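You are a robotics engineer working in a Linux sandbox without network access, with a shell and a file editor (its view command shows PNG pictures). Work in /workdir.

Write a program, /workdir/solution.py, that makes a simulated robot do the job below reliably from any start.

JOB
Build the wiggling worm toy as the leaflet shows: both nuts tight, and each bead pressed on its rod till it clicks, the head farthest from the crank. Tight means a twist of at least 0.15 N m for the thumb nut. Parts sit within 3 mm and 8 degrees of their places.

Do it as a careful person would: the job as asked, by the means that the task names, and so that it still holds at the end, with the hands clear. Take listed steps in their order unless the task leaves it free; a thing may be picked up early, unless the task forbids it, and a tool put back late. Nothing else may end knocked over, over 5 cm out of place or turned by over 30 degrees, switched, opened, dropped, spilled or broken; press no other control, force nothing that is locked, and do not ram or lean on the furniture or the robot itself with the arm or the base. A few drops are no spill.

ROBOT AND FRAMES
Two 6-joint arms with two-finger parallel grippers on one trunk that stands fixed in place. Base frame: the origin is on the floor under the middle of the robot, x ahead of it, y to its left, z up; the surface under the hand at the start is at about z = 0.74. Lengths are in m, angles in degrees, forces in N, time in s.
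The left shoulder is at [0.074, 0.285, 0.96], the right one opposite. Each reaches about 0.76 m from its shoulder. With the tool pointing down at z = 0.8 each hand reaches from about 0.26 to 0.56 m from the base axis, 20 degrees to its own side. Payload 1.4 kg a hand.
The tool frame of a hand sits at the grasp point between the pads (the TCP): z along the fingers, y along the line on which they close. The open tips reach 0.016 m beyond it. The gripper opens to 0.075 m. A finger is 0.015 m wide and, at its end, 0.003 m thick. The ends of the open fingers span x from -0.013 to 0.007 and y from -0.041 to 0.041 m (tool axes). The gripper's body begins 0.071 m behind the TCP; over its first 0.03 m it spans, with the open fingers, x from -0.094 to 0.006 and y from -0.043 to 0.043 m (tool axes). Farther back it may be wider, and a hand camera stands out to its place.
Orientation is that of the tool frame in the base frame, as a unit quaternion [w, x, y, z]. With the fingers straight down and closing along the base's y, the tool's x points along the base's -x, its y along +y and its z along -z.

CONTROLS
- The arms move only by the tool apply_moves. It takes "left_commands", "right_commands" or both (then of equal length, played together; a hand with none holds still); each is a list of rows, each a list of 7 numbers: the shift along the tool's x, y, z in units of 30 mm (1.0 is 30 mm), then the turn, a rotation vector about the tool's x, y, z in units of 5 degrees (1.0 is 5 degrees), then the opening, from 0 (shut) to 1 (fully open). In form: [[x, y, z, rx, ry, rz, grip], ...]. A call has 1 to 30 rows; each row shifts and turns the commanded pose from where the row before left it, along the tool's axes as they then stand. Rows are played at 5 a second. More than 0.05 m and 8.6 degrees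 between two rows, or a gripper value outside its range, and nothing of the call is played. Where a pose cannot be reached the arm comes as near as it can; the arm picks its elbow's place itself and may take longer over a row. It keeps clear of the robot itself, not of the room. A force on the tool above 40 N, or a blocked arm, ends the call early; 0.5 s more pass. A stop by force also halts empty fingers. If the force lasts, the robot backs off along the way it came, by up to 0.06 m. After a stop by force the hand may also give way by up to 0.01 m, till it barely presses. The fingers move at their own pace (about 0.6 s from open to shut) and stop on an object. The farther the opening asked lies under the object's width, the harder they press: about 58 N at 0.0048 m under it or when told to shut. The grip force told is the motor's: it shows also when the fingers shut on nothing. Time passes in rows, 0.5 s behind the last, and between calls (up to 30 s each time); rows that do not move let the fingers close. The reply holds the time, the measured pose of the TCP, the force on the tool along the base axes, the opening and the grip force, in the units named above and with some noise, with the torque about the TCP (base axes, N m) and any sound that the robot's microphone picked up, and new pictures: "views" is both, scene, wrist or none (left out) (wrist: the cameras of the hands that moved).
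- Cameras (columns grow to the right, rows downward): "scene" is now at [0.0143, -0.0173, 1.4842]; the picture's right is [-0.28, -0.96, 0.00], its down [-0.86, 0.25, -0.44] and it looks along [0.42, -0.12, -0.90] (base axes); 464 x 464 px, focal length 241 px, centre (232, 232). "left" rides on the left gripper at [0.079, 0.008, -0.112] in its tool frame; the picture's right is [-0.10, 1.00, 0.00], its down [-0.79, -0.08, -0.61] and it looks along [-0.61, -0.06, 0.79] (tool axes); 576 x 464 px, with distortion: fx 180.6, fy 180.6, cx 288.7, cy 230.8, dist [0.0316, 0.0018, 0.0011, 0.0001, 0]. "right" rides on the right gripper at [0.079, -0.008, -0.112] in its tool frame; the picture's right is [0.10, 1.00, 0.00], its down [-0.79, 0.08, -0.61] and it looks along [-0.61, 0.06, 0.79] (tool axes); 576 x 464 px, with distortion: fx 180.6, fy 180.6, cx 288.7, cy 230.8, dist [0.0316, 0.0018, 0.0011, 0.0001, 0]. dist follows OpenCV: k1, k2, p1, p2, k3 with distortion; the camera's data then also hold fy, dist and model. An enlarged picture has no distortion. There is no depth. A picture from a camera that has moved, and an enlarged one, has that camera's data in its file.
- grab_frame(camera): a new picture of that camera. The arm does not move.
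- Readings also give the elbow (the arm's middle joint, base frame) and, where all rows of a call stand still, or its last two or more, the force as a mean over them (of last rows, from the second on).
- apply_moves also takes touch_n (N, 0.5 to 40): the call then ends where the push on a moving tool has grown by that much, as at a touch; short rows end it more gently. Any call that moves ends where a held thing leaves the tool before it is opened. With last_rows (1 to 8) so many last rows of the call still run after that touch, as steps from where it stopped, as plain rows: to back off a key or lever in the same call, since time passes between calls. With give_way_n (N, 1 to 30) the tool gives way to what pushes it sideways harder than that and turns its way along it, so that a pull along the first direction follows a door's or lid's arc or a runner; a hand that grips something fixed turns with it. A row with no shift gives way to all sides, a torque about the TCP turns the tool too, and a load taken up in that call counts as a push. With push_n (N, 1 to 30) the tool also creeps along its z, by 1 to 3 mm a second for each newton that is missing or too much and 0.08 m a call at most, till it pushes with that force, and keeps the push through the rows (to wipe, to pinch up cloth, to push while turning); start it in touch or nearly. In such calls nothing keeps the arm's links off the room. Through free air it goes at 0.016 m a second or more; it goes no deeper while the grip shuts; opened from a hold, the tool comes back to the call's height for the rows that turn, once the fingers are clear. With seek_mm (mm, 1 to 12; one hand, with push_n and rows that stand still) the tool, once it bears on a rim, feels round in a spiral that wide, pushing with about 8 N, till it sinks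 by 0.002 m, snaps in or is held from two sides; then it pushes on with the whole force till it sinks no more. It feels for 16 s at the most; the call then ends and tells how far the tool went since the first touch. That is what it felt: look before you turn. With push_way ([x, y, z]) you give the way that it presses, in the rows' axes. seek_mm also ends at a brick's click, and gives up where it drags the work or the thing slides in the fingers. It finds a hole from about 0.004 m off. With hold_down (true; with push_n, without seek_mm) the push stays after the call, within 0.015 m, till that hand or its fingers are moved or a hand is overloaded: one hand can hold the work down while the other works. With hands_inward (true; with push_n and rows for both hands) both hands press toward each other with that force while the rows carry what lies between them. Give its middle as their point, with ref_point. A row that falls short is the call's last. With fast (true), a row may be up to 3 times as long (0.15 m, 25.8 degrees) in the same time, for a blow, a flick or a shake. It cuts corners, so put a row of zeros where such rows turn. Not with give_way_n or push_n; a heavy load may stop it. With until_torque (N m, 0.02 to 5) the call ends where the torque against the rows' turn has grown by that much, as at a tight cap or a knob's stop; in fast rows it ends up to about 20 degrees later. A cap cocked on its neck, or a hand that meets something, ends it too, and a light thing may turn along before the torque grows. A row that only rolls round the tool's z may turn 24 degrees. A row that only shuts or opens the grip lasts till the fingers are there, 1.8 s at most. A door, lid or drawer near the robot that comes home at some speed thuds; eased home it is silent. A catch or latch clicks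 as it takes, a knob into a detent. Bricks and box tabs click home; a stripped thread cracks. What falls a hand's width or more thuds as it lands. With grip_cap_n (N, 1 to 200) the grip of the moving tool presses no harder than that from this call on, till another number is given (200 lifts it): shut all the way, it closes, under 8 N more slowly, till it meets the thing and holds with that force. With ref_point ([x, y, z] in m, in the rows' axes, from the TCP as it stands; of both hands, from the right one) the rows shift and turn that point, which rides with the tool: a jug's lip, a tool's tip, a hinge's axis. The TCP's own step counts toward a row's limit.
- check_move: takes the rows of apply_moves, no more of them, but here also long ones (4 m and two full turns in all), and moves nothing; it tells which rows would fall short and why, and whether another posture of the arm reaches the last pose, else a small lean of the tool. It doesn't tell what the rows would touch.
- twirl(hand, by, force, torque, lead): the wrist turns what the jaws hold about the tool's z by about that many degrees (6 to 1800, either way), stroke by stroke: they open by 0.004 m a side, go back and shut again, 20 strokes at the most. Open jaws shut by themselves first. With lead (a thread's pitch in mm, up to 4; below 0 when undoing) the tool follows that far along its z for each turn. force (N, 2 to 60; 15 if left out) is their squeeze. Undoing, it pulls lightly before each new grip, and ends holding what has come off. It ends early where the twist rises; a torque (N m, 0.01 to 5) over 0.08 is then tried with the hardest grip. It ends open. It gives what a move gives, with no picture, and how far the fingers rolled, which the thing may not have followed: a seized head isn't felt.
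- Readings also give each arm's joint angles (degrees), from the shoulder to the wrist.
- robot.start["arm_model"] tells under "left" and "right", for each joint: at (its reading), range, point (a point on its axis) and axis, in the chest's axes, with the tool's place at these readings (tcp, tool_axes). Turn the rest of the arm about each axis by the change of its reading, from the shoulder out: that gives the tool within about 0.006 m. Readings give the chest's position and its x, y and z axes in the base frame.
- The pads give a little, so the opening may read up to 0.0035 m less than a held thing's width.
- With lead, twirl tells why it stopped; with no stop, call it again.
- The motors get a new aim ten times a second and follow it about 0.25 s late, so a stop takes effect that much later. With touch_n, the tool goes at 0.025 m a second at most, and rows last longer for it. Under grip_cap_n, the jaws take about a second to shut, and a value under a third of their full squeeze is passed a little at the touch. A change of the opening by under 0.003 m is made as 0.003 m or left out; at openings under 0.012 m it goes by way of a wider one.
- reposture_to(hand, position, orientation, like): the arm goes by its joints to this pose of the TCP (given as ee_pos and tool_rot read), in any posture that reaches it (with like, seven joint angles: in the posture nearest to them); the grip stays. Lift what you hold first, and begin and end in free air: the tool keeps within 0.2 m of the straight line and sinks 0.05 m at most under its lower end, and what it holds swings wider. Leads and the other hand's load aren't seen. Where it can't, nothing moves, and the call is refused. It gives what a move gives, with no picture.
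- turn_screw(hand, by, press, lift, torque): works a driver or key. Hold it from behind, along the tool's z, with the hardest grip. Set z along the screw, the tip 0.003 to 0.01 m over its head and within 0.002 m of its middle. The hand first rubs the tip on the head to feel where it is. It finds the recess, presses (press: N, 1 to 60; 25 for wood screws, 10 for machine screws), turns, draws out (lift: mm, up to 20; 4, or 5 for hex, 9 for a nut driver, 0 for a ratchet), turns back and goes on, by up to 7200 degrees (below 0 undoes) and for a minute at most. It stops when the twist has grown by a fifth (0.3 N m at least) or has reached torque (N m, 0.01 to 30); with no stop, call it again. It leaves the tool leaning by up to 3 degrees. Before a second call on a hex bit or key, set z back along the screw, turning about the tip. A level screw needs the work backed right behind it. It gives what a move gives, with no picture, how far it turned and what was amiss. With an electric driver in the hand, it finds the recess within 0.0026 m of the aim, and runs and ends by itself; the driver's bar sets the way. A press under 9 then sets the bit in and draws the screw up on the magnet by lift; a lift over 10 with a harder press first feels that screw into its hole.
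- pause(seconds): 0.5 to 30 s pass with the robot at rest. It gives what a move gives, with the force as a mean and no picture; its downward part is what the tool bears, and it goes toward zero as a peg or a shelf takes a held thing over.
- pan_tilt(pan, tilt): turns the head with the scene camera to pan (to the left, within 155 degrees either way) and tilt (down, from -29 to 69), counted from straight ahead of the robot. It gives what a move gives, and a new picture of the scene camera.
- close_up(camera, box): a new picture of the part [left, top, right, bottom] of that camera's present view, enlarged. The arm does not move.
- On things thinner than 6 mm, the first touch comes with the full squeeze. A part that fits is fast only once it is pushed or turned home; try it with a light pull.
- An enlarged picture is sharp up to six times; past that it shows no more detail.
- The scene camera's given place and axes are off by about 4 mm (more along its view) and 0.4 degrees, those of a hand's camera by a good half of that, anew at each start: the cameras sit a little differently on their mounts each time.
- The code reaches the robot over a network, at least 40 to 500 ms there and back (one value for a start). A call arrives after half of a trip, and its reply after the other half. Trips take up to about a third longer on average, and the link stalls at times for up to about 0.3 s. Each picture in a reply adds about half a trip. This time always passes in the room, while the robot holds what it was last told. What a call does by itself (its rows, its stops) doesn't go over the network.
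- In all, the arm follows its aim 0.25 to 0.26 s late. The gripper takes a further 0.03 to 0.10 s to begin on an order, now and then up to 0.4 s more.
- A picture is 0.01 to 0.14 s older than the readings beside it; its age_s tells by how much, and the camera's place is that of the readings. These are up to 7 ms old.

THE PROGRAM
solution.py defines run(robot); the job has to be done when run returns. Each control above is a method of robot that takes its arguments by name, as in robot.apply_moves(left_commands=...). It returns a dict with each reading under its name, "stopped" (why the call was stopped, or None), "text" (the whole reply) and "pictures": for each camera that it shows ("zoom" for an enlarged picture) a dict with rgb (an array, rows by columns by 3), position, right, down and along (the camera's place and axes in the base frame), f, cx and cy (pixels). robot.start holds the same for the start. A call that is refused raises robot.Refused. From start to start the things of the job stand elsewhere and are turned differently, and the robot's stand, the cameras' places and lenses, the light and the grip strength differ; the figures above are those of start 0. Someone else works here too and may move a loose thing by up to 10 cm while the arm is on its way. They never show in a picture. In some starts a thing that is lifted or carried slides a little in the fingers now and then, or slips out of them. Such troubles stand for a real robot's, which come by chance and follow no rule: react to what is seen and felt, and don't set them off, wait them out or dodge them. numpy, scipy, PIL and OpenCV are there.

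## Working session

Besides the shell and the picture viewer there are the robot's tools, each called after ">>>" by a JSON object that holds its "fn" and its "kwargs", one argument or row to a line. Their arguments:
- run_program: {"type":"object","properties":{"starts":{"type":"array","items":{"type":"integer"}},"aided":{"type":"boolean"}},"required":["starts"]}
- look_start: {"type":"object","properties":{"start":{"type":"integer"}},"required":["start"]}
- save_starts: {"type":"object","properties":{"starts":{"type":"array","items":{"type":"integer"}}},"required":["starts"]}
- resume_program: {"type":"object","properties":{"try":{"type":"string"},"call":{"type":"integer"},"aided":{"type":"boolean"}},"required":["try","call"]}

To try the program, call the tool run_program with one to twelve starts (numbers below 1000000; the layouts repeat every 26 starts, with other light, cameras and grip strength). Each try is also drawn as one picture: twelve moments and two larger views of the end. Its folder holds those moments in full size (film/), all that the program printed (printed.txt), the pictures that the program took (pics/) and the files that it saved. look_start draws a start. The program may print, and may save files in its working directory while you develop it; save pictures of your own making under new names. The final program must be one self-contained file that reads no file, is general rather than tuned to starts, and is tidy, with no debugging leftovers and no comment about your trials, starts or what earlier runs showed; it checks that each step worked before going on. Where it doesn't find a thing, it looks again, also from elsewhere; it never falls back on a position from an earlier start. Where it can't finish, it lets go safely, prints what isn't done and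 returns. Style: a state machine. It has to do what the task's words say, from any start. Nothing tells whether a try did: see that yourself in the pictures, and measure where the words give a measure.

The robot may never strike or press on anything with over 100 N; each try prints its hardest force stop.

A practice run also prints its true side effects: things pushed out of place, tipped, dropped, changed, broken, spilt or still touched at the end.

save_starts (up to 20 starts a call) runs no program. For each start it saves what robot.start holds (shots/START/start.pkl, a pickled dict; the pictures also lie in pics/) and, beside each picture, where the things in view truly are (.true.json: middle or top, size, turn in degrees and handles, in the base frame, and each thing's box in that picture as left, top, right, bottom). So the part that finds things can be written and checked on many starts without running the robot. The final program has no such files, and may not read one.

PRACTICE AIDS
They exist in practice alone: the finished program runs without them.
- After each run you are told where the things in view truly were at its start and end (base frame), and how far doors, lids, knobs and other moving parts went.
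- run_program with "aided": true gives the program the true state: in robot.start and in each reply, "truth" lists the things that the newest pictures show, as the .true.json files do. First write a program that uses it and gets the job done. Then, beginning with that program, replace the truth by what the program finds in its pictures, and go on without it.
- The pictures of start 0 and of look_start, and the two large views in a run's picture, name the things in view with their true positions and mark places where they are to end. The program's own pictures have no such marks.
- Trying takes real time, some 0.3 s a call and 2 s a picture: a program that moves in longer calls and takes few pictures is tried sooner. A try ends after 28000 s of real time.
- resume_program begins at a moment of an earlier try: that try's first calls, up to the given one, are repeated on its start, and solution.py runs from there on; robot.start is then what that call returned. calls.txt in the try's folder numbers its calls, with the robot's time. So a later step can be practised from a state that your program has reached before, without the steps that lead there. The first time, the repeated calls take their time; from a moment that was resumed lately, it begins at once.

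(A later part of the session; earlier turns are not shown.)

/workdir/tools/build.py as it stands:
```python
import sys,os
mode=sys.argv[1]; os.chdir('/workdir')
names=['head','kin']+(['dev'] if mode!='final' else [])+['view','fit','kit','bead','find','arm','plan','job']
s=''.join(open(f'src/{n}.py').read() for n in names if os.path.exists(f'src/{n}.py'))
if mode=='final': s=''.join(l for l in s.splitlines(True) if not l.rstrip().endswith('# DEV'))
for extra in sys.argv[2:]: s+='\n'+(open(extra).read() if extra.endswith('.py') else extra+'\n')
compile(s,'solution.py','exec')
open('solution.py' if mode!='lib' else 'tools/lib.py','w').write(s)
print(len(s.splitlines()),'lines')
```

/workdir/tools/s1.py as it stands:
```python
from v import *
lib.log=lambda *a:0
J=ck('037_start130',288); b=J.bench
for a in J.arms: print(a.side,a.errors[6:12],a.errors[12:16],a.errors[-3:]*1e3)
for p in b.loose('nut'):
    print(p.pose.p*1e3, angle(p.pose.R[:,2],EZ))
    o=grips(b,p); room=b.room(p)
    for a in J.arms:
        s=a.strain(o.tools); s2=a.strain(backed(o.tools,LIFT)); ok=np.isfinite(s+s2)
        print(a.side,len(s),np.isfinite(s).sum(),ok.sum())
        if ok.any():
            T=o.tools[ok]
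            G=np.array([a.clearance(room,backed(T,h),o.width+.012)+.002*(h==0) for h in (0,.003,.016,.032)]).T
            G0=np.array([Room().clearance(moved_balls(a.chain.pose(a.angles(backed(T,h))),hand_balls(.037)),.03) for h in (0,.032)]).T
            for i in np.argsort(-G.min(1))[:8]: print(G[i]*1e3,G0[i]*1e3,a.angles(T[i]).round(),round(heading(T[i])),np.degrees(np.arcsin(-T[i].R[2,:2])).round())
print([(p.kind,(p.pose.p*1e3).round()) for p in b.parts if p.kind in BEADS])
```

```bash
cd /workdir && cat src/kit.py
```

```text
# ---------------------------------------------------------------- the kit
# The toy's axes: origin on the mat under the camshaft's middle, x from the card's slots to the back,
# y away from the crank, z up.
def mm(*a):
    return np.array(a, float) / 1000


def mirrored(lo, hi):
    return [(lo, hi), (vec(lo[0], -hi[1], lo[2]), vec(hi[0], -lo[1], hi[2]))]


BASE = (mm(-45, -162, 0), mm(40, 162, 14))
POSTS = mirrored(mm(-24, 134, 14), mm(24, 158, 73.8))
SLOTS = mirrored(mm(-39, 110, 14), mm(-25, 133, 35.7))
ROD_Y = list(mm(*range(105, -106, -30)))
SHAFT_Z, CAM_R, CAM_HALF, CAM_THROW = 0.044, 0.016, 0.007, 0.006
CAMSHAFT = [(mm(-20, -112, 32), mm(20, 112, 54)), (mm(-12, -112, 24), mm(12, 112, 64))]
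CRANK = [(mm(-7, -171, -8), mm(7, -158, 25)), (mm(-6, -191, 12), mm(6, -171, 24))]  # from the shaft's middle
RACK = (mm(-107, 203, 0), mm(77, 283, 22))
RACK_HOLES = [mm(x, y, 0) for x in (-90, -40, 10, 60) for y in (219, 267)]
HOLDER = (mm(91, -70, 0), mm(109, 70, 14))
MAT = (mm(-195.4, -332.4, -30), mm(290, 307.6, 0))
TABLE = (mm(-225, -620, -60), mm(450, 600, -9))
LEAFLET = (Pose(turn(EY, 30), mm(129, -12.4, 0)), mm(0, -211, -30), mm(50, 211, 310))
TRUNK = [(mm(-150, -440, 813), mm(167, 440, 852))] + mirrored(mm(0, 245, 850), mm(115, 355, 1000))  # base frame
STUDS = mirrored(mm(-3, 143, 74), mm(3, 149, 107))
STUD_Y, STUD_TOP = (0.146, -0.146), 0.107
BAR_HALF = mm(16, 160, 9)
BAR_TOP = 0.092
CARD_START, CARD_HOME = mm(100, 0, 3), mm(-32, 0, 14)
CARD_HEIGHT, TOOTH = 0.043, 0.0252
CARD_PLAY = 7  # degrees by which the card can lean in its holder
NUT_R, NUT_HALF, LEAD = 0.013, 0.0065, 0.001
ROD_R, ROD_HALF = 0.004, 0.0425
BEAD_R, BEAD_FLAT, BEAD_SEAT = 0.014, 0.0125, 0.004
BEAD_RESTS = (0, 80, 116)  # tilts at which a bead lies still
BEADS = ("grey", "blue", "head")
ROUND_KINDS = ("nut",) + BEADS
STEPS = ([("card", 0), ("bar", 0), ("nut", 0), ("nut", 1)] + [("rod", i) for i in range(7, -1, -1)]
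         + [("grey", i) for i in (1, 3, 5, 7)] + [("blue", i) for i in (2, 4, 6)] + [("head", 0)])
THICKNESS = {"card": 0.003, "bar": 0.018, "nut": 0.025, "rod": 2 * ROD_R, **{kind: 2 * BEAD_R for kind in BEADS}}
FRAME_BOXES = [BASE] + POSTS + SLOTS
TOY_BOXES = FRAME_BOXES + CAMSHAFT


def cam_middles(phase):
    a = np.radians(phase + 60 * np.arange(8))
    return np.c_[CAM_THROW * np.sin(a), ROD_Y, SHAFT_Z + CAM_THROW * np.cos(a)]


def hue_test(low, high, sat, val=0.1):
    return lambda v: ((v.hue - low) % 360 < high - low) & (v.sat > sat) & (v.val > val)


COLOURS = {
    "cam": hue_test(12, 32, 0.68, 0.15),
    "nut": hue_test(-20, 11, 0.38),
    "bar": hue_test(5, 36, 0.3, 0.08),
    "rod": hue_test(18, 52, 0.2, 0.2),
    "card": hue_test(90, 138, 0.38),
    "blue": hue_test(190, 235, 0.42),
    "head": hue_test(36, 64, 0.6, 0.2),
    "grey": lambda v: (v.sat < 0.34) & (v.val > 0.12) & ~v.mat_mask(),
}


class Prism:
    """Outline of an anticlockwise polygon drawn out along z, with round holes (x, y, radius)."""

    def __init__(self, corners, half, step, holes=(), frame=Pose()):
        self.frame, self.half = frame, half
        self.corners = np.c_[np.array(corners), np.zeros(len(corners))]
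        self.normals = np.cross(np.roll(self.corners, -1, 0) - self.corners, EZ)
        rows, tags = [], []
        for i, (a, b) in enumerate(zip(self.corners, np.roll(self.corners, -1, 0))):
            for face in (-1, 0, 1):
                up = half * EZ
                rows.append(edge(a + face * up, b + face * up, step) if face else edge(a - up, a + up, step))
                tags += [(i, face)] * len(rows[-1])
        for x, y, r in holes:
            for face in (-1, 1):
                rows.append(ring(vec(x, y, face * half), EZ, r, 16))
                tags += [(-1, face)] * 16
        self.rows = placed(frame, np.vstack(rows))
        self.side, self.face = np.array(tags).T

    def __call__(self, eye):
        eye = self.frame.inv() @ eye
        shown = np.sum((eye - self.corners) * self.normals, 1) > 0
        rim = (self.face * eye[2] > self.half) | (shown[self.side] & (self.side >= 0))
        return self.rows, np.where(self.face == 0, shown[self.side] != shown[self.side - 1], rim)


def rod_outline(eye):
    ends = [ring(s * (ROD_HALF - 0.00065) * EZ, EZ, ROD_R - 0.0001, 16) for s in (-1, 1)]
    rows = np.vstack([flanks(-0.041 * EZ, 0.041 * EZ, ROD_R, eye, 30)] + ends)
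    outer = (rows[:, :2] @ eye[:2]) * (eye[2] - rows[:, 2]) * rows[:, 2] < 0
    return rows, outer | (np.arange(len(rows)) < 60)


def bead_outline(eye):
    rows = ball_outline(np.zeros(3), BEAD_R, eye)
    return rows, np.ones(len(rows), bool)


def frame_outline(eye):
    rows = [box_edges(*box, (10, 50 if box is BASE else 6, 5)) for box in FRAME_BOXES]
    rows += [flanks(vec(0, y, 0.076), vec(0, y, STUD_TOP), 0.003, eye, 8) for y in STUD_Y]
    return np.vstack(rows), np.ones(sum(map(len, rows)), bool)


OUTLINES = {
    "card": Prism([(-0.126, 0.004), (-0.122, 0), (0.122, 0), (0.126, 0.004)]
                  + [(0.126 - k * TOOTH / 2, 0.028 if k % 2 else CARD_HEIGHT) for k in range(21)],
                  0.0015, 0.005, frame=Pose(np.c_[EY, EZ, EX])),
    "bar": Prism([BAR_HALF[:2] * s for s in ((1, 1), (-1, 1), (-1, -1), (1, -1))], BAR_HALF[2], 0.004,
                 [(0, y, 0.00405) for y in ROD_Y] + [(0, y, 0.0032) for y in STUD_Y]),
    "nut": Prism(ring(np.zeros(3), EZ, NUT_R, 12)[:, :2], NUT_HALF, 0.003, [(0, 0, 0.0032)]),
    "rod": rod_outline, "grey": bead_outline, "blue": bead_outline, "head": bead_outline, "frame": frame_outline,
}

# By what share along its axes a part may look larger or smaller than it is.
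SWELL = {"nut": vec(0.007, 0.007, 0.014), "rod": vec(0.03, 0.03, 0), **{kind: vec(0.012, 0.012, 0.012) for kind in BEADS}}
SCREENS = {"bar": (-BAR_HALF, BAR_HALF), "card": (mm(-1.5, -126, 0), mm(1.5, 126, 40))}
# Each part as a rounded box: middle, half sizes, radius.
BULK = {
    "card": (mm(0, 0, 21.5), mm(0, 124.5, 20), 0.0015), "bar": (mm(0, 0, 0), BAR_HALF - 0.003, 0.003),
    "nut": (mm(0, 0, 0), mm(6, 6, 0), 0.0065), "rod": (mm(0, 0, 0), mm(0, 0, 38.5), ROD_R),
    **{kind: (mm(0, 0, 0), mm(0, 0, 0), BEAD_R) for kind in BEADS},
}


class Part:
    """A part, where it was last seen, and the place on the toy that it has been fitted to."""

    def __init__(self, kind, pose, place=None):
        self.kind, self.pose, self.place = kind, pose, place
        self.maybe_tipped, self.bad_grips = kind in BEADS, []

    def balls(self):
        """Balls (x, y, z, radius) that stand for the part, in its own axes."""
        middle, half, radius = BULK[self.kind]
        steps = [np.linspace(-h, h, 2 + int(h / 0.006)) if h else [0.0] for h in half]
        points = np.stack(np.meshgrid(*steps), -1).reshape(-1, 3) + middle
        return np.c_[points, np.full(len(points), radius)]


def moved_balls(pose, balls):
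    middles = pose @ balls[:, :3]
    return np.concatenate([middles, np.broadcast_to(balls[:, 3:], middles[..., :1].shape)], -1)


class Room:
    """What a hand must keep clear of, by a margin: boxes (pose, low corner, high corner) and parts."""

    def __init__(self, boxes=(), parts=(), margin=0.0):
        self.margin = margin
        boxes = [(Pose(), *box) for box in TRUNK] + list(boxes)
        self.solids = [(pose.R, pose @ ((lo + hi) / 2), (hi - lo) / 2, 0.0) for pose, lo, hi in boxes]
        self.solids += [(part.pose.R, part.pose @ BULK[part.kind][0], *BULK[part.kind][1:]) for part in parts]

    def clearance(self, balls, enough=0.02):
        """For each set of balls its least gap to the room."""
        def gaps(points, R, middle, half, radius):
            d = np.abs(R.T @ points.reshape(-1, 3).T - (middle @ R)[:, None]) - half[:, None]
            outside = np.sqrt(np.sum(np.maximum(d, 0) ** 2, 0))
            return (outside + np.minimum(d.max(0), 0) - radius).reshape(points.shape[:-1])

        points, radii = balls[..., :3], balls[..., 3] + self.margin
        least = np.full(len(balls), enough)
        low, high = points.min(0, initial=9), points.max(0, initial=-9)
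        middles, spreads = (low + high) / 2, np.linalg.norm(high - low, axis=1) / 2 + radii.max(0, initial=0)
        for solid in self.solids:
            near = gaps(middles, *solid) < spreads + enough
            if near.any():
                least = np.minimum(least, (gaps(points[:, near], *solid) - radii[:, near]).min(1))
        return least
```

```bash
cd /workdir && for r in 131 136; do echo == $r; grep -n "" runs/037_start$r/log.txt | grep -vE " look |in hand| miss |hover" | awk -F: '{print}' | sed 's/  */ /g' | awk '/SCREW/{f=1} /nut., 1/{f=0} f' | cut -c1-150 | cut -d: -f2- | tail -n 75 | head -n 60; done
```

```text
== 131
[1591 2103] sway 3 [1.91 0.63] 0.84 121 rod [0.5 0.1] t2
[1591 2103] sway 4 [2.22 0.75] 0.951 137 rod [ 0.5 -0.1] t2
[1591 2103] sway 5 [2.18 1.9 ] 0.903 130 rod [0.5 0.8] t2 bead [1.5 1.8] t2
[1591 2103] sway 6 [-2.16 -0.56] 0.861 62 rod [-1.5 -0.4] t2 bead [-3.5 -0.4] t2
[1591 2103] sway 7 [-1.8 -1.08] 0.931 67 rod [-1.5 -0.5] t2
[1591 2103] eyes 1.231
[1591 2103] marks [-1.43 3.01 -0.64] 0.688 55
[1591 2103] inspect [] phase -0.484 face 3.564 sway [1.47 1.2 0.94 2.01 2.34 2.89 2.23 2.1 ] toy [32.46 33.18 0. ] 5.389
[1591 2103] STRAIGHTEN 
[1591 2103] straighten 4 right [ 20. 49. 55. 58. 68. -61.]
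[1594 2113] toy bar [ 0.08 -0.15] -0.038 0.596 251
[1595 2113] sway 4 [1.9 1.31] 0.648 59 rod [ 0.5 -0.1] t2
[1604 2123] led [ 0.75 -1.55 -0. ] [-0.2 0.44 0.26] 27.2
[1605 2125] led [ 0.18 -0.03 -0. ] [-0.04 0.03 0.13] 27.2
[1607 2127] STRAIGHTEN 
[1607 2127] straighten 5 right [ 17. 45. 61. 53. 70. -53.]
[1610 2130] toy bar [-0.09 -0.08] -0.076 0.542 285
[1611 2130] sway 5 [1.86 2.55] 0.897 87 rod [0.6 0.8] t3 bead [1.6 1.8] t3
[1620 2141] led [ 0.29 -0.26 0. ] [-0.22 0.17 -0.11] 27.2
[1620 2141] led [ 0.29 -0.26 0. ] [-0.22 0.17 -0.11] 27.2
[1622 2144] INSPECT 
[1625 2149] toy bar [0.05 0.14] 0.111 0.576 240
[1625 2149] cams -0.454 0.803 49 [0.96]
[1625 2149] seen card [-0.05 0.06 -0.03] [-0.01 0.06 0. ] 0.81 213 sw 0.0
[1625 2149] placed card 0 [-0.63 -0.43 -1.21] 2.617
[1625 2149] seen bar [-0.56 0.05 0.72] [0.23 0.06 0.18] 0.593 248 sw 0.003
[1625 2149] placed bar 0 [-0.95 -0.09 1.51] 1.066
[1625 2149] seen nut [-0.47 -0.09 0.17] [-0. 0. 0.87] 0.7 42 sw 0.61
[1625 2149] placed nut 0 [-2.27 0.21 2.18] 0.0
[1625 2149] seen nut [ 0.12 0.08 -0.22] [ 0. 0. -0.58] 0.848 56 sw -0.433
[1625 2149] placed nut 1 [ 1.3 0.08 -0.89] 0.0
[1625 2149] seen rod [-0.98 0.32 0.01] [-0.98 -2.43 -0.09] 0.957 22 sw 0.085
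[1625 2149] placed rod 7 [-0.63 -0.64 -0.01] 1.689
[1625 2149] seen rod [0.03 0.06 0. ] [0.01 0.02 0. ] 0.955 21 sw 0.019
[1625 2149] placed rod 6 [ 0.62 -0.73 -0.02] 2.184
[1625 2149] seen rod [ 0.86 -0.42 -0. ] [ 1.85 2.05 -0.04] 0.978 45 sw 0.121
[1625 2149] placed rod 5 [ 0.87 0.32 -0.02] 1.964
[1625 2149] seen rod [ 0.36 -0.78 0.01] [ 2.07 1.38 -0.02] 0.947 36 sw 0.003
[1625 2149] placed rod 4 [-0.2 -0.25 -0. ] 0.812
[1625 2149] seen rod [ 0.52 -0.08 0.01] [ 0.43 2.21 -0.03] 0.969 31 sw 0.4
[1625 2149] placed rod 3 [ 0.02 0.02 -0. ] 0.477
[1625 2149] seen rod [ 0.03 0.12 -0. ] [-0.02 0.07 0. ] 0.9 27 sw -0.223
[1625 2149] placed rod 2 [ 0.57 -0.18 -0.01] 2.057
[1625 2149] seen rod [-0.75 0.08 -0.01] [-0.17 -1.93 0.04] 0.955 21 sw -0.271
[1625 2149] placed rod 1 [-0.72 0.63 -0.02] 2.313
[1625 2149] seen rod [ 1.74 0.16 -0. ] [-0.2 3.93 -0.02] 0.783 18 sw -0.212
[1625 2149] placed rod 0 [ 0.91 0.07 -0.02] 2.046
[1625 2149] seen grey [ 0.1 0.18 -0.12] [0. 0. 0.] 0.833 80 sw -0.375
[1625 2149] placed grey 1 [ 2.05 -0.3 -0.07] 0.0
[1625 2149] seen grey [ 0.04 -0.24 -0.01] [0. 0. 0.] 0.792 114 sw -0.133
[1625 2149] placed grey 3 [ 1.82 -0.16 -0.01] 0.0
[1625 2149] seen grey [-0.69 -2.11 -0.2 ] [0. 0. 0.] 0.911 123 sw -0.016
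[1625 2149] placed grey 5 [-1.12 0.02 -0.16] 0.0
[1625 2149] seen grey [-0.06 0.02 -0.12] [0. 0. 0.] 0.931 67 sw -0.117
[1625 2149] placed grey 7 [-0.35 0.55 -0.09] 0.0
[1625 2149] seen blue [ 0.16 0.15 -0.04] [0. 0. 0.] 0.826 119 sw -0.316
[1625 2149] placed blue 2 [-2.83 0.59 -0. ] 0.0
[1625 2149] seen blue [-0.6 -2.1 -0.53] [0. 0. 0.] 0.924 133 sw -0.611
[1625 2149] placed blue 4 [ 1.86 -0.25 -0.52] 0.0
[1625 2149] seen blue [-0.1 0.1 -0.02] [0. 0. 0.] 0.944 68 sw 0.169
== 136
[1787 2148] sway 6 [ 2.43 -0.18] 0.875 63 rod [ 1.2 -1.1] t1
[1787 2148] sway 7 [-0.29 1.75] 0.909 60 rod [-0.4 -0.1] t1
[1787 2148] eyes 1.248
[1787 2148] marks [-1.64 2.41 0.22] 0.85 68
[1787 2148] inspect [('nut', 0)] phase -4.206 face -0.663 sway [2.19 2.27 2.2 2.07 2.3 2.7 2.44 1.82] toy [33.67 15.03 0. ] 3.152
[1787 2148] STRAIGHTEN 
[1787 2148] straighten 5 right [ 16. 43. 63. 54. 74. -50.]
[1790 2157] toy bar [-0.03 -0.06] -0.035 0.592 271
[1791 2157] sway 5 [ 2.03 -0.75] 0.788 78 rod [ 0.7 -1.1] t2 bead [ 1.7 -2.1] t2
[1800 2166] led [-0.37 1.84 -0. ] [ 0.22 0.33 -0.14] 26.4
[1801 2167] led [ 0.69 0.51 -0. ] [-0.13 0.12 -0.14] 26.4
[1804 2171] STRAIGHTEN 
[1804 2171] straighten 6 right [ 13. 42. 65. 54. 73. -53.]
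[1807 2173] toy bar [-0.01 0.1 ] -0.026 0.595 287
[1808 2173] sway 6 [2.27 0.23] 0.806 87 rod [ 1.3 -1.1] t1
[1817 2182] led [-0.18 0.89 -0. ] [-0.1 0.3 -0.08] 27.5
[1818 2183] led [ 0.99 -0.96 -0. ] [-0.04 0.42 -0.04] 27.5
[1821 2187] INSPECT 
[1824 2192] toy bar [ 0.03 -0.04] 0.043 0.627 262
[1824 2192] cams -3.948 0.613 38 [1.19]
[1824 2192] seen card [0.08 0. 0.04] [ 0.01 -0.19 0.01] 0.861 229 sw 0.0
[1824 2192] placed card 0 [-1.44 0.76 -0.61] 2.327
[1824 2192] seen bar [-0.13 0.03 0.16] [0.05 0.03 0.04] 0.627 262 sw 0.001
[1824 2192] placed bar 0 [-0.52 0.11 0.85] 0.952
[1824 2192] seen nut [-0.33 -0.01 0.37] [-0. -0. -0.26] 0.859 67 sw 0.589
[1824 2192] placed nut 0 [-3.59 0.97 3.91] 0.0
[1824 2192] seen nut [ 0.03 0.03 -0.01] [-0. 0. -0.07] 0.91 71 sw -0.196
[1824 2192] placed nut 1 [-0.05 0.85 -0.32] 0.0
[1824 2192] seen rod [-0.4 0.31 0.01] [-0.4 -1.14 0.01] 1.0 22 sw 0.007
[1824 2192] placed rod 7 [ 0.53 0.55 -0.01] 1.61
[1824 2192] seen rod [-1.42 1.1 -0. ] [-1.5 -3.5 0.04] 0.964 27 sw 0.012
[1824 2192] placed rod 6 [-0.45 1.13 -0.02] 2.022
[1824 2192] seen rod [ 0.66 0.87 -0.01] [-1.29 1.47 -0.01] 1.0 50 sw 0.141
[1824 2192] placed rod 5 [ 0.44 0.8 -0.01] 1.359
[1824 2192] seen rod [ 0.65 -0.07 0.01] [ 0.51 2.28 -0.07] 0.974 37 sw 0.07
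[1824 2192] placed rod 4 [ 0.33 0.9 -0.01] 1.479
[1824 2192] seen rod [-0.91 0.15 -0. ] [-0.73 -3.86 0.03] 0.944 34 sw 0.171
[1824 2192] placed rod 3 [-0.47 0.08 -0.01] 2.075
[1824 2192] seen rod [-0.01 0.01 0. ] [-0.18 -0.02 -0. ] 0.964 27 sw 0.634
[1824 2192] placed rod 2 [ 0.5 -0.19 -0.01] 1.879
[1824 2192] seen rod [-0.02 -0.09 -0. ] [ 0.11 -0.03 0. ] 0.857 24 sw -0.071
[1824 2192] placed rod 1 [ 0.03 -0.25 -0. ] 0.646
[1824 2192] seen rod [ 0.01 0.01 -0. ] [ 0.03 0.01 -0. ] 1.0 20 sw -0.322
[1824 2192] placed rod 0 [ 0.03 -0.08 -0. ] 0.187
[1824 2192] seen grey [-0.32 -0.08 -0.18] [0. 0. 0.] 0.886 93 sw 0.152
[1824 2192] placed grey 1 [-2.62 0.38 -0.18] 0.0
[1824 2192] seen grey [ 0.11 -0.01 -0.08] [0. 0. 0.] 0.931 134 sw -0.315
[1824 2192] placed grey 3 [ 4.03 -0.95 -0.04] 0.0
[1824 2192] seen grey [0.51 1.8 0.28] [0. 0. 0.] 0.884 122 sw 0.488
[1824 2192] placed grey 5 [ 1.53 -0.66 0.3 ] 0.0
[1824 2192] seen grey [0.02 0.38 0.05] [0. 0. 0.] 0.894 59 sw 0.288
[1824 2192] placed grey 7 [-1.58 0.8 0.08] 0.0
[1824 2192] seen blue [ 0.07 0.03 -0.01] [0. 0. 0.] 0.868 125 sw -0.131
[1824 2192] placed blue 2 [-3.89 0.64 0.02] 0.0
[1824 2192] seen blue [ 0.28 0.11 -0.09] [0. 0. 0.] 0.938 135 sw -0.576
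[1824 2192] placed blue 4 [ 1.51 -0.82 -0.06] 0.0
[1824 2192] seen blue [0.09 0.28 0.25] [0. 0. 0.] 0.889 64 sw 0.462
[1824 2192] placed blue 6 [ 3.89 -1.8 0.3 ] 0.0
[1824 2192] seen head [ 0.04 -0.02 -0.02] [0. 0. 0.] 0.681 49 sw -0.103
[1824 2192] placed head 0 [-2.23 0.02 -0.02] 0.0
```

```bash
cd /workdir && for r in 131 136; do echo == $r; grep -nE "SCREW|TIGHTEN|TROUBLE|stroke (left|right) \(" runs/037_start$r/log.txt | head -12 | cut -c1-110; done
```

```text
== 131
143:[167 199] SCREW 
144:[167 199]    stroke left (22, -90, 30)
200:[271 448] TIGHTEN 
232:[310 487] TROUBLE Hindered("the nut isn't tight yet")
236:[312 494] SCREW 
237:[312 494]    stroke left (28, -90, 30)
249:[326 520] TIGHTEN 
261:[345 538] TROUBLE Hindered("the nut isn't tight yet")
265:[347 544] SCREW 
266:[347 544]    stroke left (28, -90, 30)
283:[368 585] TIGHTEN 
354:[449 672] SCREW 
== 136
113:[133 146] SCREW 
114:[133 146]    stroke left (28, -90, 30)
169:[235 367] TIGHTEN 
283:[365 495] SCREW 
284:[365 495]    stroke right (22, -50, 70)
339:[467 714] TIGHTEN 
476:[616 862] TROUBLE Hindered("something is in the fingers' way")
1231:[1397 1700]    stroke right (40, 50, 80)
```

```bash
cd /workdir && sed -n 176,290p runs/037_start131/log.txt | grep -v " look " | sed 's/  */ /g; s/ sw .*//; s/ hand .*//' | cut -c1-110; echo; sed -n 150,190p runs/037_start136/log.txt | grep -v " look " | sed 's/  */ /g; s/ sw .*//; s/ hand .*//' | cut -c1-110
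```

```text
[230 353] stroke left 795.0 slack 2.461 True
[234 367] stroke left 675.0 slack 2.128 True
[240 379] toy bar [1.32 1.48] -0.488 0.899 374
[241 379] seen nut [-0.34 -0.02 0.12] [0. 0. 1.27] 0.853 128
[241 379] placed nut 0 [-0.63 1.03 1.92] 0.0
[241 379] stroke left 555.0 slack 1.917 True
[245 392] stroke left 435.0 slack 1.584 True
[249 406] stroke left 315.0 slack 1.25 True
[255 418] toy bar [0.82 2.94] -0.326 0.896 372
[256 418] seen nut [-0.04 -1.16 0.01] [0. 0. 0.08] 0.801 121
[256 418] placed nut 0 [-0.64 -0.13 0.93] 0.0
[256 418] stroke left 195.0 slack 0.925 True
[262 432] toy bar [2.7 1.17] -0.709 0.905 373
[263 432] seen nut [ 0.29 0.15 -0.19] [0. 0. 2.56] 0.833 125
[263 432] placed nut 0 [-0.35 0.03 0.41] 0.0
[263 432] stroke left 75.0 slack 0.407 True
[269 445] toy bar [1.68 0.13] -0.681 0.891 385
[270 445] seen nut [-0.66 1. -0.06] [ 0. 0. -9.06] 0.821 142
[270 445] placed nut 0 [-1.07 0.99 0.14] 0.0
[270 445] stroke left 0.0 slack 0.136 True
[271 448] TIGHTEN 
[279 454] toy bar [ 0.61 -0.49] -0.189 0.844 297
[282 459] toy bar [-0.03 0.08] 0.063 0.899 213
[282 459] twist 27 0.064 dragged -0.063 width 24.8
[284 461] toy bar [-0.01 0.02] -0.007 0.924 230
[284 461] twist 24 0.059 dragged -0.056 width 24.8
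[286 463] toy bar [0.04 0.05] -0.014 0.909 231
[286 463] twist 21 0.076 dragged -0.042 width 24.8
[288 465] toy bar [0.05 0.05] 0.045 0.901 236
[288 465] twist 14 -0.008 dragged -0.087 width 24.8
[290 467] toy bar [-0.06 0.09] 0.004 0.916 240
[290 467] twist 7 0.11 dragged -0.091 width 24.8
[292 469] toy bar [0.05 0.03] -0.012 0.924 242
[292 469] twist 0 0.114 dragged -0.078 width 24.8
[294 471] toy bar [1.37 0.52] 0.478 0.922 248
[294 471] twist -7 0.072 dragged -0.556 width 24.8
[296 474] toy bar [-0.06 0.17] -0.021 0.882 246
[296 474] twist -14 0.171 dragged -0.535 width 24.8
[298 476] toy bar [-0.21 0.15] -0.066 0.898 256
[298 476] twist -17 0.09 dragged -0.469 width 24.8
[300 478] toy bar [-1.05 0.36] -0.428 0.881 251
[300 478] twist -20 0.141 dragged -0.042 width 24.8
[302 480] toy bar [-2.59 0.82] -0.934 0.89 250
[302 480] twist -23 0.068 dragged 0.892 width 24.8
[304 482] toy bar [-1.73 0.57] -0.607 0.924 257
[304 482] twist -26 0.162 dragged 1.499 width 24.8
[309 487] toy bar [-0.15 0. ] -0.034 0.88 483
[310 487] seen nut [-0.33 -0.36 0.48] [0. 0. 6.51] 0.847 177
[310 487] placed nut 0 [-1.37 0.6 0.62] 0.0
[310 487] TROUBLE Hindered("the nut isn't tight yet")
[310 487] RECOVER 
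[312 494] toy bar [-0.04 0.02] -0.035 0.865 263
[312 494] CHOOSE [('nut', 0)]
[312 494] SCREW 
[312 494] stroke left (28, -90, 30)
[312 494] RISE 68 -1000.0
[317 504] toy bar [0.21 0.06] -0.163 0.656 229
[318 504] seen nut [ 0.02 -0.52 0.51] [0. 0. 0.77] 0.86 196
[318 504] placed nut 0 [-1.31 0.08 1.13] 0.0
[321 513] TEXT stopped in row 13 (left hand): the held thing left the tool; the commanded pose is now the meas
[324 515] toy bar [-3.26 11.93] -0.272 0.853 354
[325 515] seen nut [ 0.44 0.68 -0.46] [ 0. 0. -12.24] 0.886 164
[325 515] placed nut 0 [-0.93 0.81 0.33] 0.0
[325 515] stroke left 35.405 slack 0.334 False
[326 520] TIGHTEN 
[334 526] toy bar [ 0.76 -0.87] -0.274 0.646 228
[337 530] toy bar [ 0.02 -0.07] 0.021 0.9 226
[337 530] twist 27 0.206 dragged -0.021 width 24.8
[339 533] toy bar [-6.44 -0.18] -2.308 0.911 236
[339 533] twist 24 0.244 dragged 2.286 width 24.8
[344 538] toy bar [-0.09 0.16] -0.069 0.67 246
[345 538] seen nut [-1.62 -0.6 1.65] [ 0. 0. -1.77] 0.855 200
[345 538] placed nut 0 [-2.45 -0.02 1.99] 0.0
[345 538] TROUBLE Hindered("the nut isn't tight yet")
[345 538] RECOVER 
[347 544] toy bar [-0.22 0. ] 0.182 0.895 272
[347 544] CHOOSE [('nut', 0)]
[347 544] SCREW 
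[347 544] stroke left (28, -90, 30)
[347 544] RISE 68 -1000.0
[352 554] toy bar [0.22 0.02] -0.143 0.669 234
[353 554] seen nut [ 0.77 0.1 -0.65] [0. 0. 0.13] 0.774 181
[353 554] placed nut 0 [-1.7 0.18 1.33] 0.0
[359 565] toy bar [-0.07 0.38] -0.023 0.912 404
[360 565] seen nut [ 1.15 0.52 -0.71] [ 0. 0. -1.23] 0.779 127
[360 565] placed nut 0 [-0.64 0.86 0.29] 0.0
[360 565] stroke left 108.498 slack 0.287 True
[363 577] TEXT stopped in row 7 (left hand): the held thing left the tool; the commanded pose is now the measu
[366 578] toy bar [35.27 11.74] 15.732 0.831 466
[367 578] seen nut [-0.08 -0.93 0.12] [ 0. 0. -0.44] 0.735 166
[367 578] placed nut 0 [-0.84 -0.05 0.11] 0.0
[367 578] stroke left 0.0 slack 0.105 False
[368 585] TIGHTEN 
[374 589] toy bar [ 0.69 -1.11] -0.188 0.786 298
[377 593] toy bar [-0.1 -0.15] 0.028 0.903 232
[377 593] twist 27 0.077 dragged -0.028 width 24.4
[379 595] toy bar [-0.04 -0.05] -0.013 0.886 234
[379 595] twist 24 0.05 dragged -0.015 width 24.4

[205 303] placed nut 0 [0.06 1.23 1.91] 0.0
[205 303] stroke left 555.0 slack 1.91 True
[209 316] stroke left 435.0 slack 1.577 True
[213 328] stroke left 315.0 slack 1.243 True
[219 340] toy bar [-0.19 1.23] 0.061 0.914 423
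[220 340] seen nut [-0.27 -0.22 0.06] [0. 0. 0.69] 0.9 135
[220 340] placed nut 0 [-0.22 1.02 0.97] 0.0
[220 340] stroke left 195.0 slack 0.975 True
[226 353] toy bar [-0.31 0.06] 0.118 0.92 428
[227 353] seen nut [ 0.76 -0.44 -0.09] [0. 0. 0.41] 0.88 132
[227 353] placed nut 0 [0.52 0.55 0.55] 0.0
[227 353] stroke left 75.0 slack 0.552 True
[233 364] toy bar [ 0.15 -0.17] -0.317 0.892 398
[234 364] seen nut [-1.11 0.01 -0.01] [ 0. 0. -13.79] 0.874 146
[234 364] placed nut 0 [-0.59 0.6 0.34] 0.0
[234 364] stroke left 0.0 slack 0.338 True
[235 367] TIGHTEN 
[243 372] toy bar [ 0.55 -0.76] -0.07 0.792 281
[246 376] toy bar [-0.12 0.04] 0.083 0.925 236
[246 376] twist 27 0.073 dragged -0.083 width 24.9
[248 378] toy bar [0.1 0.03] -0.001 0.914 235
[248 378] twist 24 0.052 dragged -0.082 width 24.9
[250 379] toy bar [-0.1 -0.01] -0.009 0.909 239
[250 379] twist 21 0.034 dragged -0.073 width 24.9
[252 381] toy bar [0.08 0.02] 0.02 0.953 246
[252 381] twist 14 0.116 dragged -0.093 width 24.9
[254 383] toy bar [-0.07 -0.02] -0.02 0.962 253
[254 383] twist 7 0.073 dragged -0.073 width 24.9
[256 385] toy bar [0.06 0.03] 0.032 0.951 250
[256 385] twist 0 0.031 dragged -0.105 width 24.9
[258 387] toy bar [-0.04 -0.01] 0.001 0.941 256
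[258 387] twist -7 0.102 dragged -0.106 width 24.9
[260 389] toy bar [0.02 0.02] -0.005 0.91 263
[260 389] twist -14 0.158 dragged -0.101 width 24.9
[262 391] toy bar [-0.04 -0.05] -0.007 0.923 265
[262 391] twist -17 0.059 dragged -0.094 width 24.9
```

```bash
cd /workdir && python3 tools/build.py lib && cd tools && python3 s1.py; cat v.py | head -60; cat ed.py
```

```text
2637 lines
left [ 0.35 -0.17  0.92  4.66  0.22 -1.05] [0.05 0.03 0.5  1.91] [19.89 -0.3  -0.38]
right [-0.42 -0.16  0.17 -2.47 -0.1   0.21] [ 0.   -0.05  0.38  1.06] [-15.62  -2.24   1.29]
[ 180.36 -259.7   755.92] 3.7478062412475825
left 204 25 22
[ 1.57 -0.4  -1.39 -2.8 ] [-1.23 -8.01] [ 67.  72.  48.  46.  58. 111.] -138 [-32.  -3.]
[ 0.32 -1.65 -2.24 -2.83] [-4.8  -8.09] [ 68.  74.  42.  52.  64. 112.] -138 [-26.  -3.]
[-1.05 -3.02 -3.19 -3.1 ] [-8.7  -8.86] [ 69.  76.  34.  59.  70. 112.] -139 [-20.  -3.]
[-12.09 -13.98 -13.53  -8.71] [-20.44 -14.88] [ 70.  70.  47.  39.  46. -60.] 43 [46.  3.]
[-17.66 -19.55 -17.19 -12.75] [-21.17 -16.99] [ 72.  73.  39.  47.  52. -60.] 43 [40.  3.]
[-18.79 -20.71 -17.48 -15.61] [-28.01 -19.29] [ 73.  54.  83.  -3.  64. -25.] 72 [46.  2.]
[-21.26 -23.19 -18.18 -17.16] [-27.92 -20.91] [ 74.  56.  75.   9.  67. -26.] 72 [40.  2.]
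[-23.72 -25.64 -19.96 -18.36] [-28.03 -22.54] [ 76.  60.  65.  20.  70. -27.] 71 [34.  2.]
right 204 93 82
[3.56 1.5  1.24 0.91] [14.41 10.89] [  0.  25. 140.  35.  80.  17.] 161 [-20.  -3.]
[3.68 1.27 1.18 0.16] [9.89 6.52] [ 25.  27. 136.  39.  92. -16.] -139 [-20.  -3.]
[-0.25  0.56  6.28  5.07] [19.26 14.48] [ 12.  27. 136.  39.  86.   0.] -168 [-20.  -4.]
[-1.98 -1.97  8.37  4.22] [24.45 12.04] [ -1.  31. 135.  41.  79.  15.] 162 [-26.  -3.]
[-0.43 -2.64 -2.19 -1.83] [5.62 5.52] [ 24.  21. 142.  34.  91. -17.] -139 [-14.  -3.]
[ 3.83  1.81 -1.75 -3.32] [9.63 4.74] [-15.  32. 139.  38.  71.  29.] 132 [-32.  -2.]
[ 1.8  -2.36 -4.84 -5.41] [5.46 2.66] [-13.  26. 143.  33.  73.  33.] 131 [-26.  -2.]
[-6.54 -6.54  1.17  4.72] [28.27 13.49] [ -2.  37. 130.  46.  78.  13.] 162 [-32.  -3.]
[('grey', array([ 257., -273.,  762.])), ('grey', array([ 281., -163.,  762.])), ('grey', array([ 498., -336.,  762.])), ('blue', array([ 426., -367.,  762.])), ('blue', array([ 444., -227.,  762.])), ('blue', array([ 456., -413.,  752.])), ('head', array([ 341., -454.,  752.])), ('grey', array([ 184., -392.,  762.]))]
import sys,glob,pickle
sys.path.insert(0,'/workdir/tools')
from lib import *
from d import mont,draw
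def views(run,pat):
    f=sorted(glob.glob(f'/workdir/runs/{run}/dbg/*{pat}*.pkl'))[0]
    V,extra=pickle.load(open(f,'rb')); out=[]
    for v in V:
        im=cv2.imdecode(v['jpg'],1)[...,::-1].copy()
        w=View(dict(rgb=im,f=v['f'],cx=v['c'][0]+.5,cy=v['c'][1]+.5,right=v['R'][:,0],down=v['R'][:,1],along=v['R'][:,2],position=v['p']))
        w.blocked=np.unpackbits(v['blocked'])[:w.h*w.w].reshape(w.h,w.w).astype(np.float32); out.append(w)
    return out,{k:Pose(*v) if isinstance(v,tuple) else v for k,v in extra.items()}
from d import load
import json
SITES=pickle.load(open('/workdir/tools/sites.pkl','rb'))
def survey(s):
    out=[]
    for d in load(f'007_start{s}'):
        if d['tag'] in('finger',''): continue
        v=View(d); v.pose=Pose(*d['pose']); v.tag=d['tag']; out.append(v)
    return out
def truth(s):
    T={}
    for f in glob.glob(f'/workdir/shots/{s}/pics/*.true.json'):
        J=json.load(open(f)); J=J if isinstance(J,list) else J.get('things',J)
        for t in J: T[t['name'],tuple(t['centre'])]=t
    return list(T.values())
def fake_arms():
    A=[]
    for side in('left','right'):
        a=Arm.__new__(Arm); a.side=side; a.chain=Chain(side); a.errors=np.zeros(19); a.q=vec(0,10,100,60,90,0); a.mount=Pose(None,(.079,0,-.112)); A.append(a)
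    return A
def describe(p):
    if not p: return '-'
    G=p.goal@p.in_hand.inv(); f=lambda T:np.degrees(np.arcsin(-T.R[2,0]))
    return f"{p.arm.side[0]}{p.cost:.1f}/{f(G):.0f}"+(f"l{np.degrees(np.arcsin(abs(p.tool.R[2,1]))):.0f}" if abs(p.tool.R[2,1])>.03 else '')
import lib
def ck(run,n):
    class U(pickle.Unpickler):
        def persistent_load(s,i): return None
        def find_class(s,m,n): return getattr(lib,n) if hasattr(lib,n) and not m.startswith(('numpy','collections','builtins')) else super().find_class(m,n)
    return U(open(f'/workdir/runs/{run}/ck/{n}.pkl','rb')).load()
import os
def allviews(run,pat):
    out=[]
    for f in sorted(glob.glob(f'/workdir/runs/{run}/dbg/*{pat}*.pkl')):
        V,e=views(run,os.path.basename(f)[:-4]); V[0].c0=e['pose'].p; V[0].toy=e['toy']; out.append(V[0])
    return out
def bench_at(run,n):
    c=[int(os.path.basename(f)[:-4]) for f in glob.glob(f'/workdir/runs/{run}/ck/*.pkl')]
    return ck(run,max(k for k in c if k<=n)).bench
def sub(f,a,b,n=1):
    f='/workdir/src/'+f+'.py'; s=open(f).read(); assert a in s,(f,a); open(f,'w').write(s.replace(a,b,n))
def between(f,a,b,new):
    """replace from a up to (not including) b"""
    f='/workdir/src/'+f+'.py'; s=open(f).read(); i=s.index(a); j=s.index(b,i+1) if b else len(s); open(f,'w').write(s[:i]+new+s[j:])
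```

```bash
cd /workdir/tools && cat t_plan.py; grep -n "def room" -A16 ../src/find.py; grep -n "def is_ready" -A8 ../src/find.py; grep -n "def confirm" -A32 ../src/find.py; grep -n "def sway" -A16 ../src/find.py; grep -n "def is_home" -A14 ../src/find.py
```

```text
from v import *
# plans for all parts of all layouts, from the benches of earlier runs
done=set(); A=fake_arms()
for run in sorted(glob.glob('/workdir/runs/02[578]_start*'),reverse=True):
    run=os.path.basename(run); L=int(run[9:])%26
    if L in done or not glob.glob(f'/workdir/runs/{run}/dbg/*survey*'): continue
    V,e=views(run,'survey'); b=Bench(e['toy']); lib.log=lambda *a:0; b.update(V,NAMES)
    for f in sorted(glob.glob(f'/workdir/runs/{run}/dbg/00[0-6]*_s[we][ea]*.pkl')):
        if b.missing(): b.update(views(run,os.path.basename(f)[:-4])[0],b.missing())
    done.add(L); out=[]
    for kind,place in STEPS:
        for p in b.loose(kind): p.maybe_tipped=False
        P={p:best_plan(A,b,p,place) for p in b.loose(kind) if b.is_ready(p)}; tag=''
        if not any(P.values()) and kind in ROUND_KINDS: P={p:best_rest(A,b,p,place) for p in b.loose(kind)}; tag='R'
        if any(P.values()):
            p,pl=min((x for x in P.items() if x[1]),key=lambda x:x[1].cost); b.parts.remove(p)
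            if tag or pl.cost>4: out.append(f'{kind[:2]}{place}{tag}:{pl.cost:.0f}')
        else:
            out.append(f'{kind[:2]}{place}:NONE{[tuple((b.site.inv()@p.pose.p*1e3).round()) for p in b.loose(kind)]}'); b.parts=[p for p in b.parts if p not in b.loose(kind)[:1]]
        new=Part(kind,b.home(kind,place)[0],place); b.parts.append(new)
        if kind in BEADS and best_pose(A,b.room(new),*presses(new.pose.p),STRADDLE,0.02)[0] is None: out.append('NOPRESS')
        if kind=='nut' and best_stroke(A,b.room(new),new.pose.p+.003*EZ,.036,120) is None: out.append('NOSTROKE')
    print(L,' '.join(out),end=' | ',flush=True)
print(sorted(set(range(26))-done))
72:    def room(self, *without, margin=0.0):
73-        boxes = [(self.toy, *box) for box in TOY_BOXES + STUDS] + [(self.shaft, *box) for box in CRANK]
74-        boxes += [(self.site, *box) for box in (RACK, HOLDER, MAT, TABLE)] + [(self.site @ LEAFLET[0], *LEAFLET[1:])]
75-        return Room(boxes, [part for part in self.parts if part not in without], margin)
76-
77-    def fitted(self, kind, place):
78-        return next((part for part in self.parts if (part.kind, part.place) == (kind, place)), None)
79-
80-    def loose(self, kind):
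81-        return [part for part in self.parts if part.kind == kind and part.place is None]
82-
83-    def missing(self):
84-        """The kinds of which fewer parts are known than the toy needs."""
85-        return list(collections.Counter(kind for kind, _ in STEPS) - collections.Counter(part.kind for part in self.parts))
86-
87-    def is_level(self, point):
88-        """Whether a bead at a point is clear of the mat's edge."""
91:    def is_ready(self, part):
92-        """Whether a loose part can go straight to its place. A bead has to stand on its flat, on level ground."""
93-        return part.kind not in BEADS or (self.is_level(part.pose.p) and part.pose.R[2, 2] > 0.99 and not part.maybe_tipped)
94-
95-    def home(self, kind, place, short=0.0):
96-        """Where a part belongs, or so far short of that, and how much higher it first meets what takes it."""
97-        if kind in BEADS:
98-            top = self.fitted("rod", place).pose @ (ROD_HALF * EZ)
99-            return Pose(self.toy.R, top - BEAD_SEAT * EZ), BEAD_FLAT + BEAD_SEAT
359:    def confirm(self, views, part):
360-        """Corrects a part's pose by the views. Tells whether they show it where it was thought to be."""
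361-        loose, pivot, guesses = part.place is None, None, [part.pose]
362-        shift, tilt = mm(4, 4, 1) if loose else mm(2, 2, 2), (3, 3, 2)
363-        if part.kind == "nut":
364-            tilt = (3, 3, 15) if loose else (0, 0, 10)
365-        elif part.kind in BEADS and loose:
366-            shift = mm(4, 4, 0)
367-        elif part.kind == "rod" and part.pose.R[2, 2] > 0.9:
368-            shift, tilt, pivot = mm(1, 1, 0.3), (0.3, 0.3, 0), part.pose @ mm(0, 0, -30)
369-            if not loose:
370-                shift, tilt, pivot = mm(0.4, 0.4, 0.3), (3, 3, 0), self.toy @ vec(0, ROD_Y[part.place], BAR_TOP - BAR_HALF[2])
371-                guesses = [self.home("rod", part.place)[0].turned(turn(axis, 2), pivot) for axis in (EX, EY, -EX, -EY)]
372-        fit = max((self.fit(views, part.kind, guess, reaches, shift, tilt, pivot=pivot)
373-                   for guess in guesses for reaches in (FINE, WIDE)), key=lambda f: f.share)
374-        log("   seen", part.kind, (fit.pose.p - part.pose.p) * 1e3, np.degrees(rotvec(fit.pose.R @ part.pose.R.T)), fit.share, fit.count, "sw", fit.x[-1])  # DEV
375-        dbg(("loose_" if loose else "fitted_") + part.kind, views, fit, pose=fit.pose, toy=self.toy)  # DEV
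376-        if fit.share < 0.42:
377-            return False
378-        part.pose = fit.pose
379-        return True
240:    def sway(self, views, bead):
241-        """Measures how far a bead that is home is from where it would be on an upright rod and an unturned cam."""
242-        upright = self.home("rod", bead.place)[0].p + (ROD_HALF - BEAD_SEAT) * EZ
243-        guess = bead.pose.shifted((upright - bead.pose.p) * EZ)
244-        fit = max((self.fit(views, bead.kind, guess, reaches, mm(3, 3, 0)) for reaches in (FINE, WIDE)), key=lambda f: f.share)
245-        bead.pose = fit.pose if fit.share > 0.42 else guess
246-        log("   sway", bead.place, (bead.pose.p - upright)[:2] * 1e3, fit.share, fit.count, true_sway(self, bead.place))  # DEV
247-        return bead.pose.p - upright + (cam_middles(self.phase) - cam_middles(0))[bead.place] * EZ
248-
249-    def round_spots(self, view, kind, near=None, radius=0.0):
250-        """Places where something round of the kind's size and colour seems to lie, best first."""
251-        size, height = (NUT_R, NUT_HALF) if kind == "nut" else (BEAD_R, BEAD_FLAT)
252-        x, y = np.meshgrid(np.arange(-0.23, 0.32, 0.003), np.arange(-0.56, 0.45, 0.003))
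253-        X = self.site @ np.c_[x.ravel(), y.ravel(), np.zeros(x.size)]
254-        if near is not None:
255-            X = X[np.linalg.norm((X - near)[:, :2], axis=1) < radius]
256-        X[:, 2] = self.floor_under(X, -0.006) + height
112:    def is_home(self, part, proud=0.0):
113-        """Whether a fitted part is at its place, or stands at most so far proud of it. A bead sways with its rod."""
114-        off = self.home(part.kind, part.place)[0].inv() @ part.pose
115-        log("   placed", part.kind, part.place, off.p * 1e3, angle(off.R[:, 2], EZ))  # DEV
116-        aside = 0.008 if part.kind in BEADS else 0.0035
117-        return norm(off.p[:2]) < aside and -0.0035 < off.p[2] < proud + 0.0035 and angle(off.R[:, 2], EZ) < 8
118-
119-    def floor_under(self, point, inset=0.0):
120-        """Height of the mat or the table under a point."""
121-        p = (self.site.inv() @ point)[..., :2]
122-        return np.where(np.all((p > MAT[0][:2] + inset) & (p < MAT[1][:2] - inset), -1), MAT_Z, TABLE_Z)
123-
124-    def screens(self, parts, toy=None, boxes=TOY_BOXES):
125-        """The large things that can hide something: pairs of a pose and boxes."""
126-        return [(toy or self.toy, boxes), (self.shaft, CRANK), (self.site, [RACK, HOLDER, MAT]),
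```

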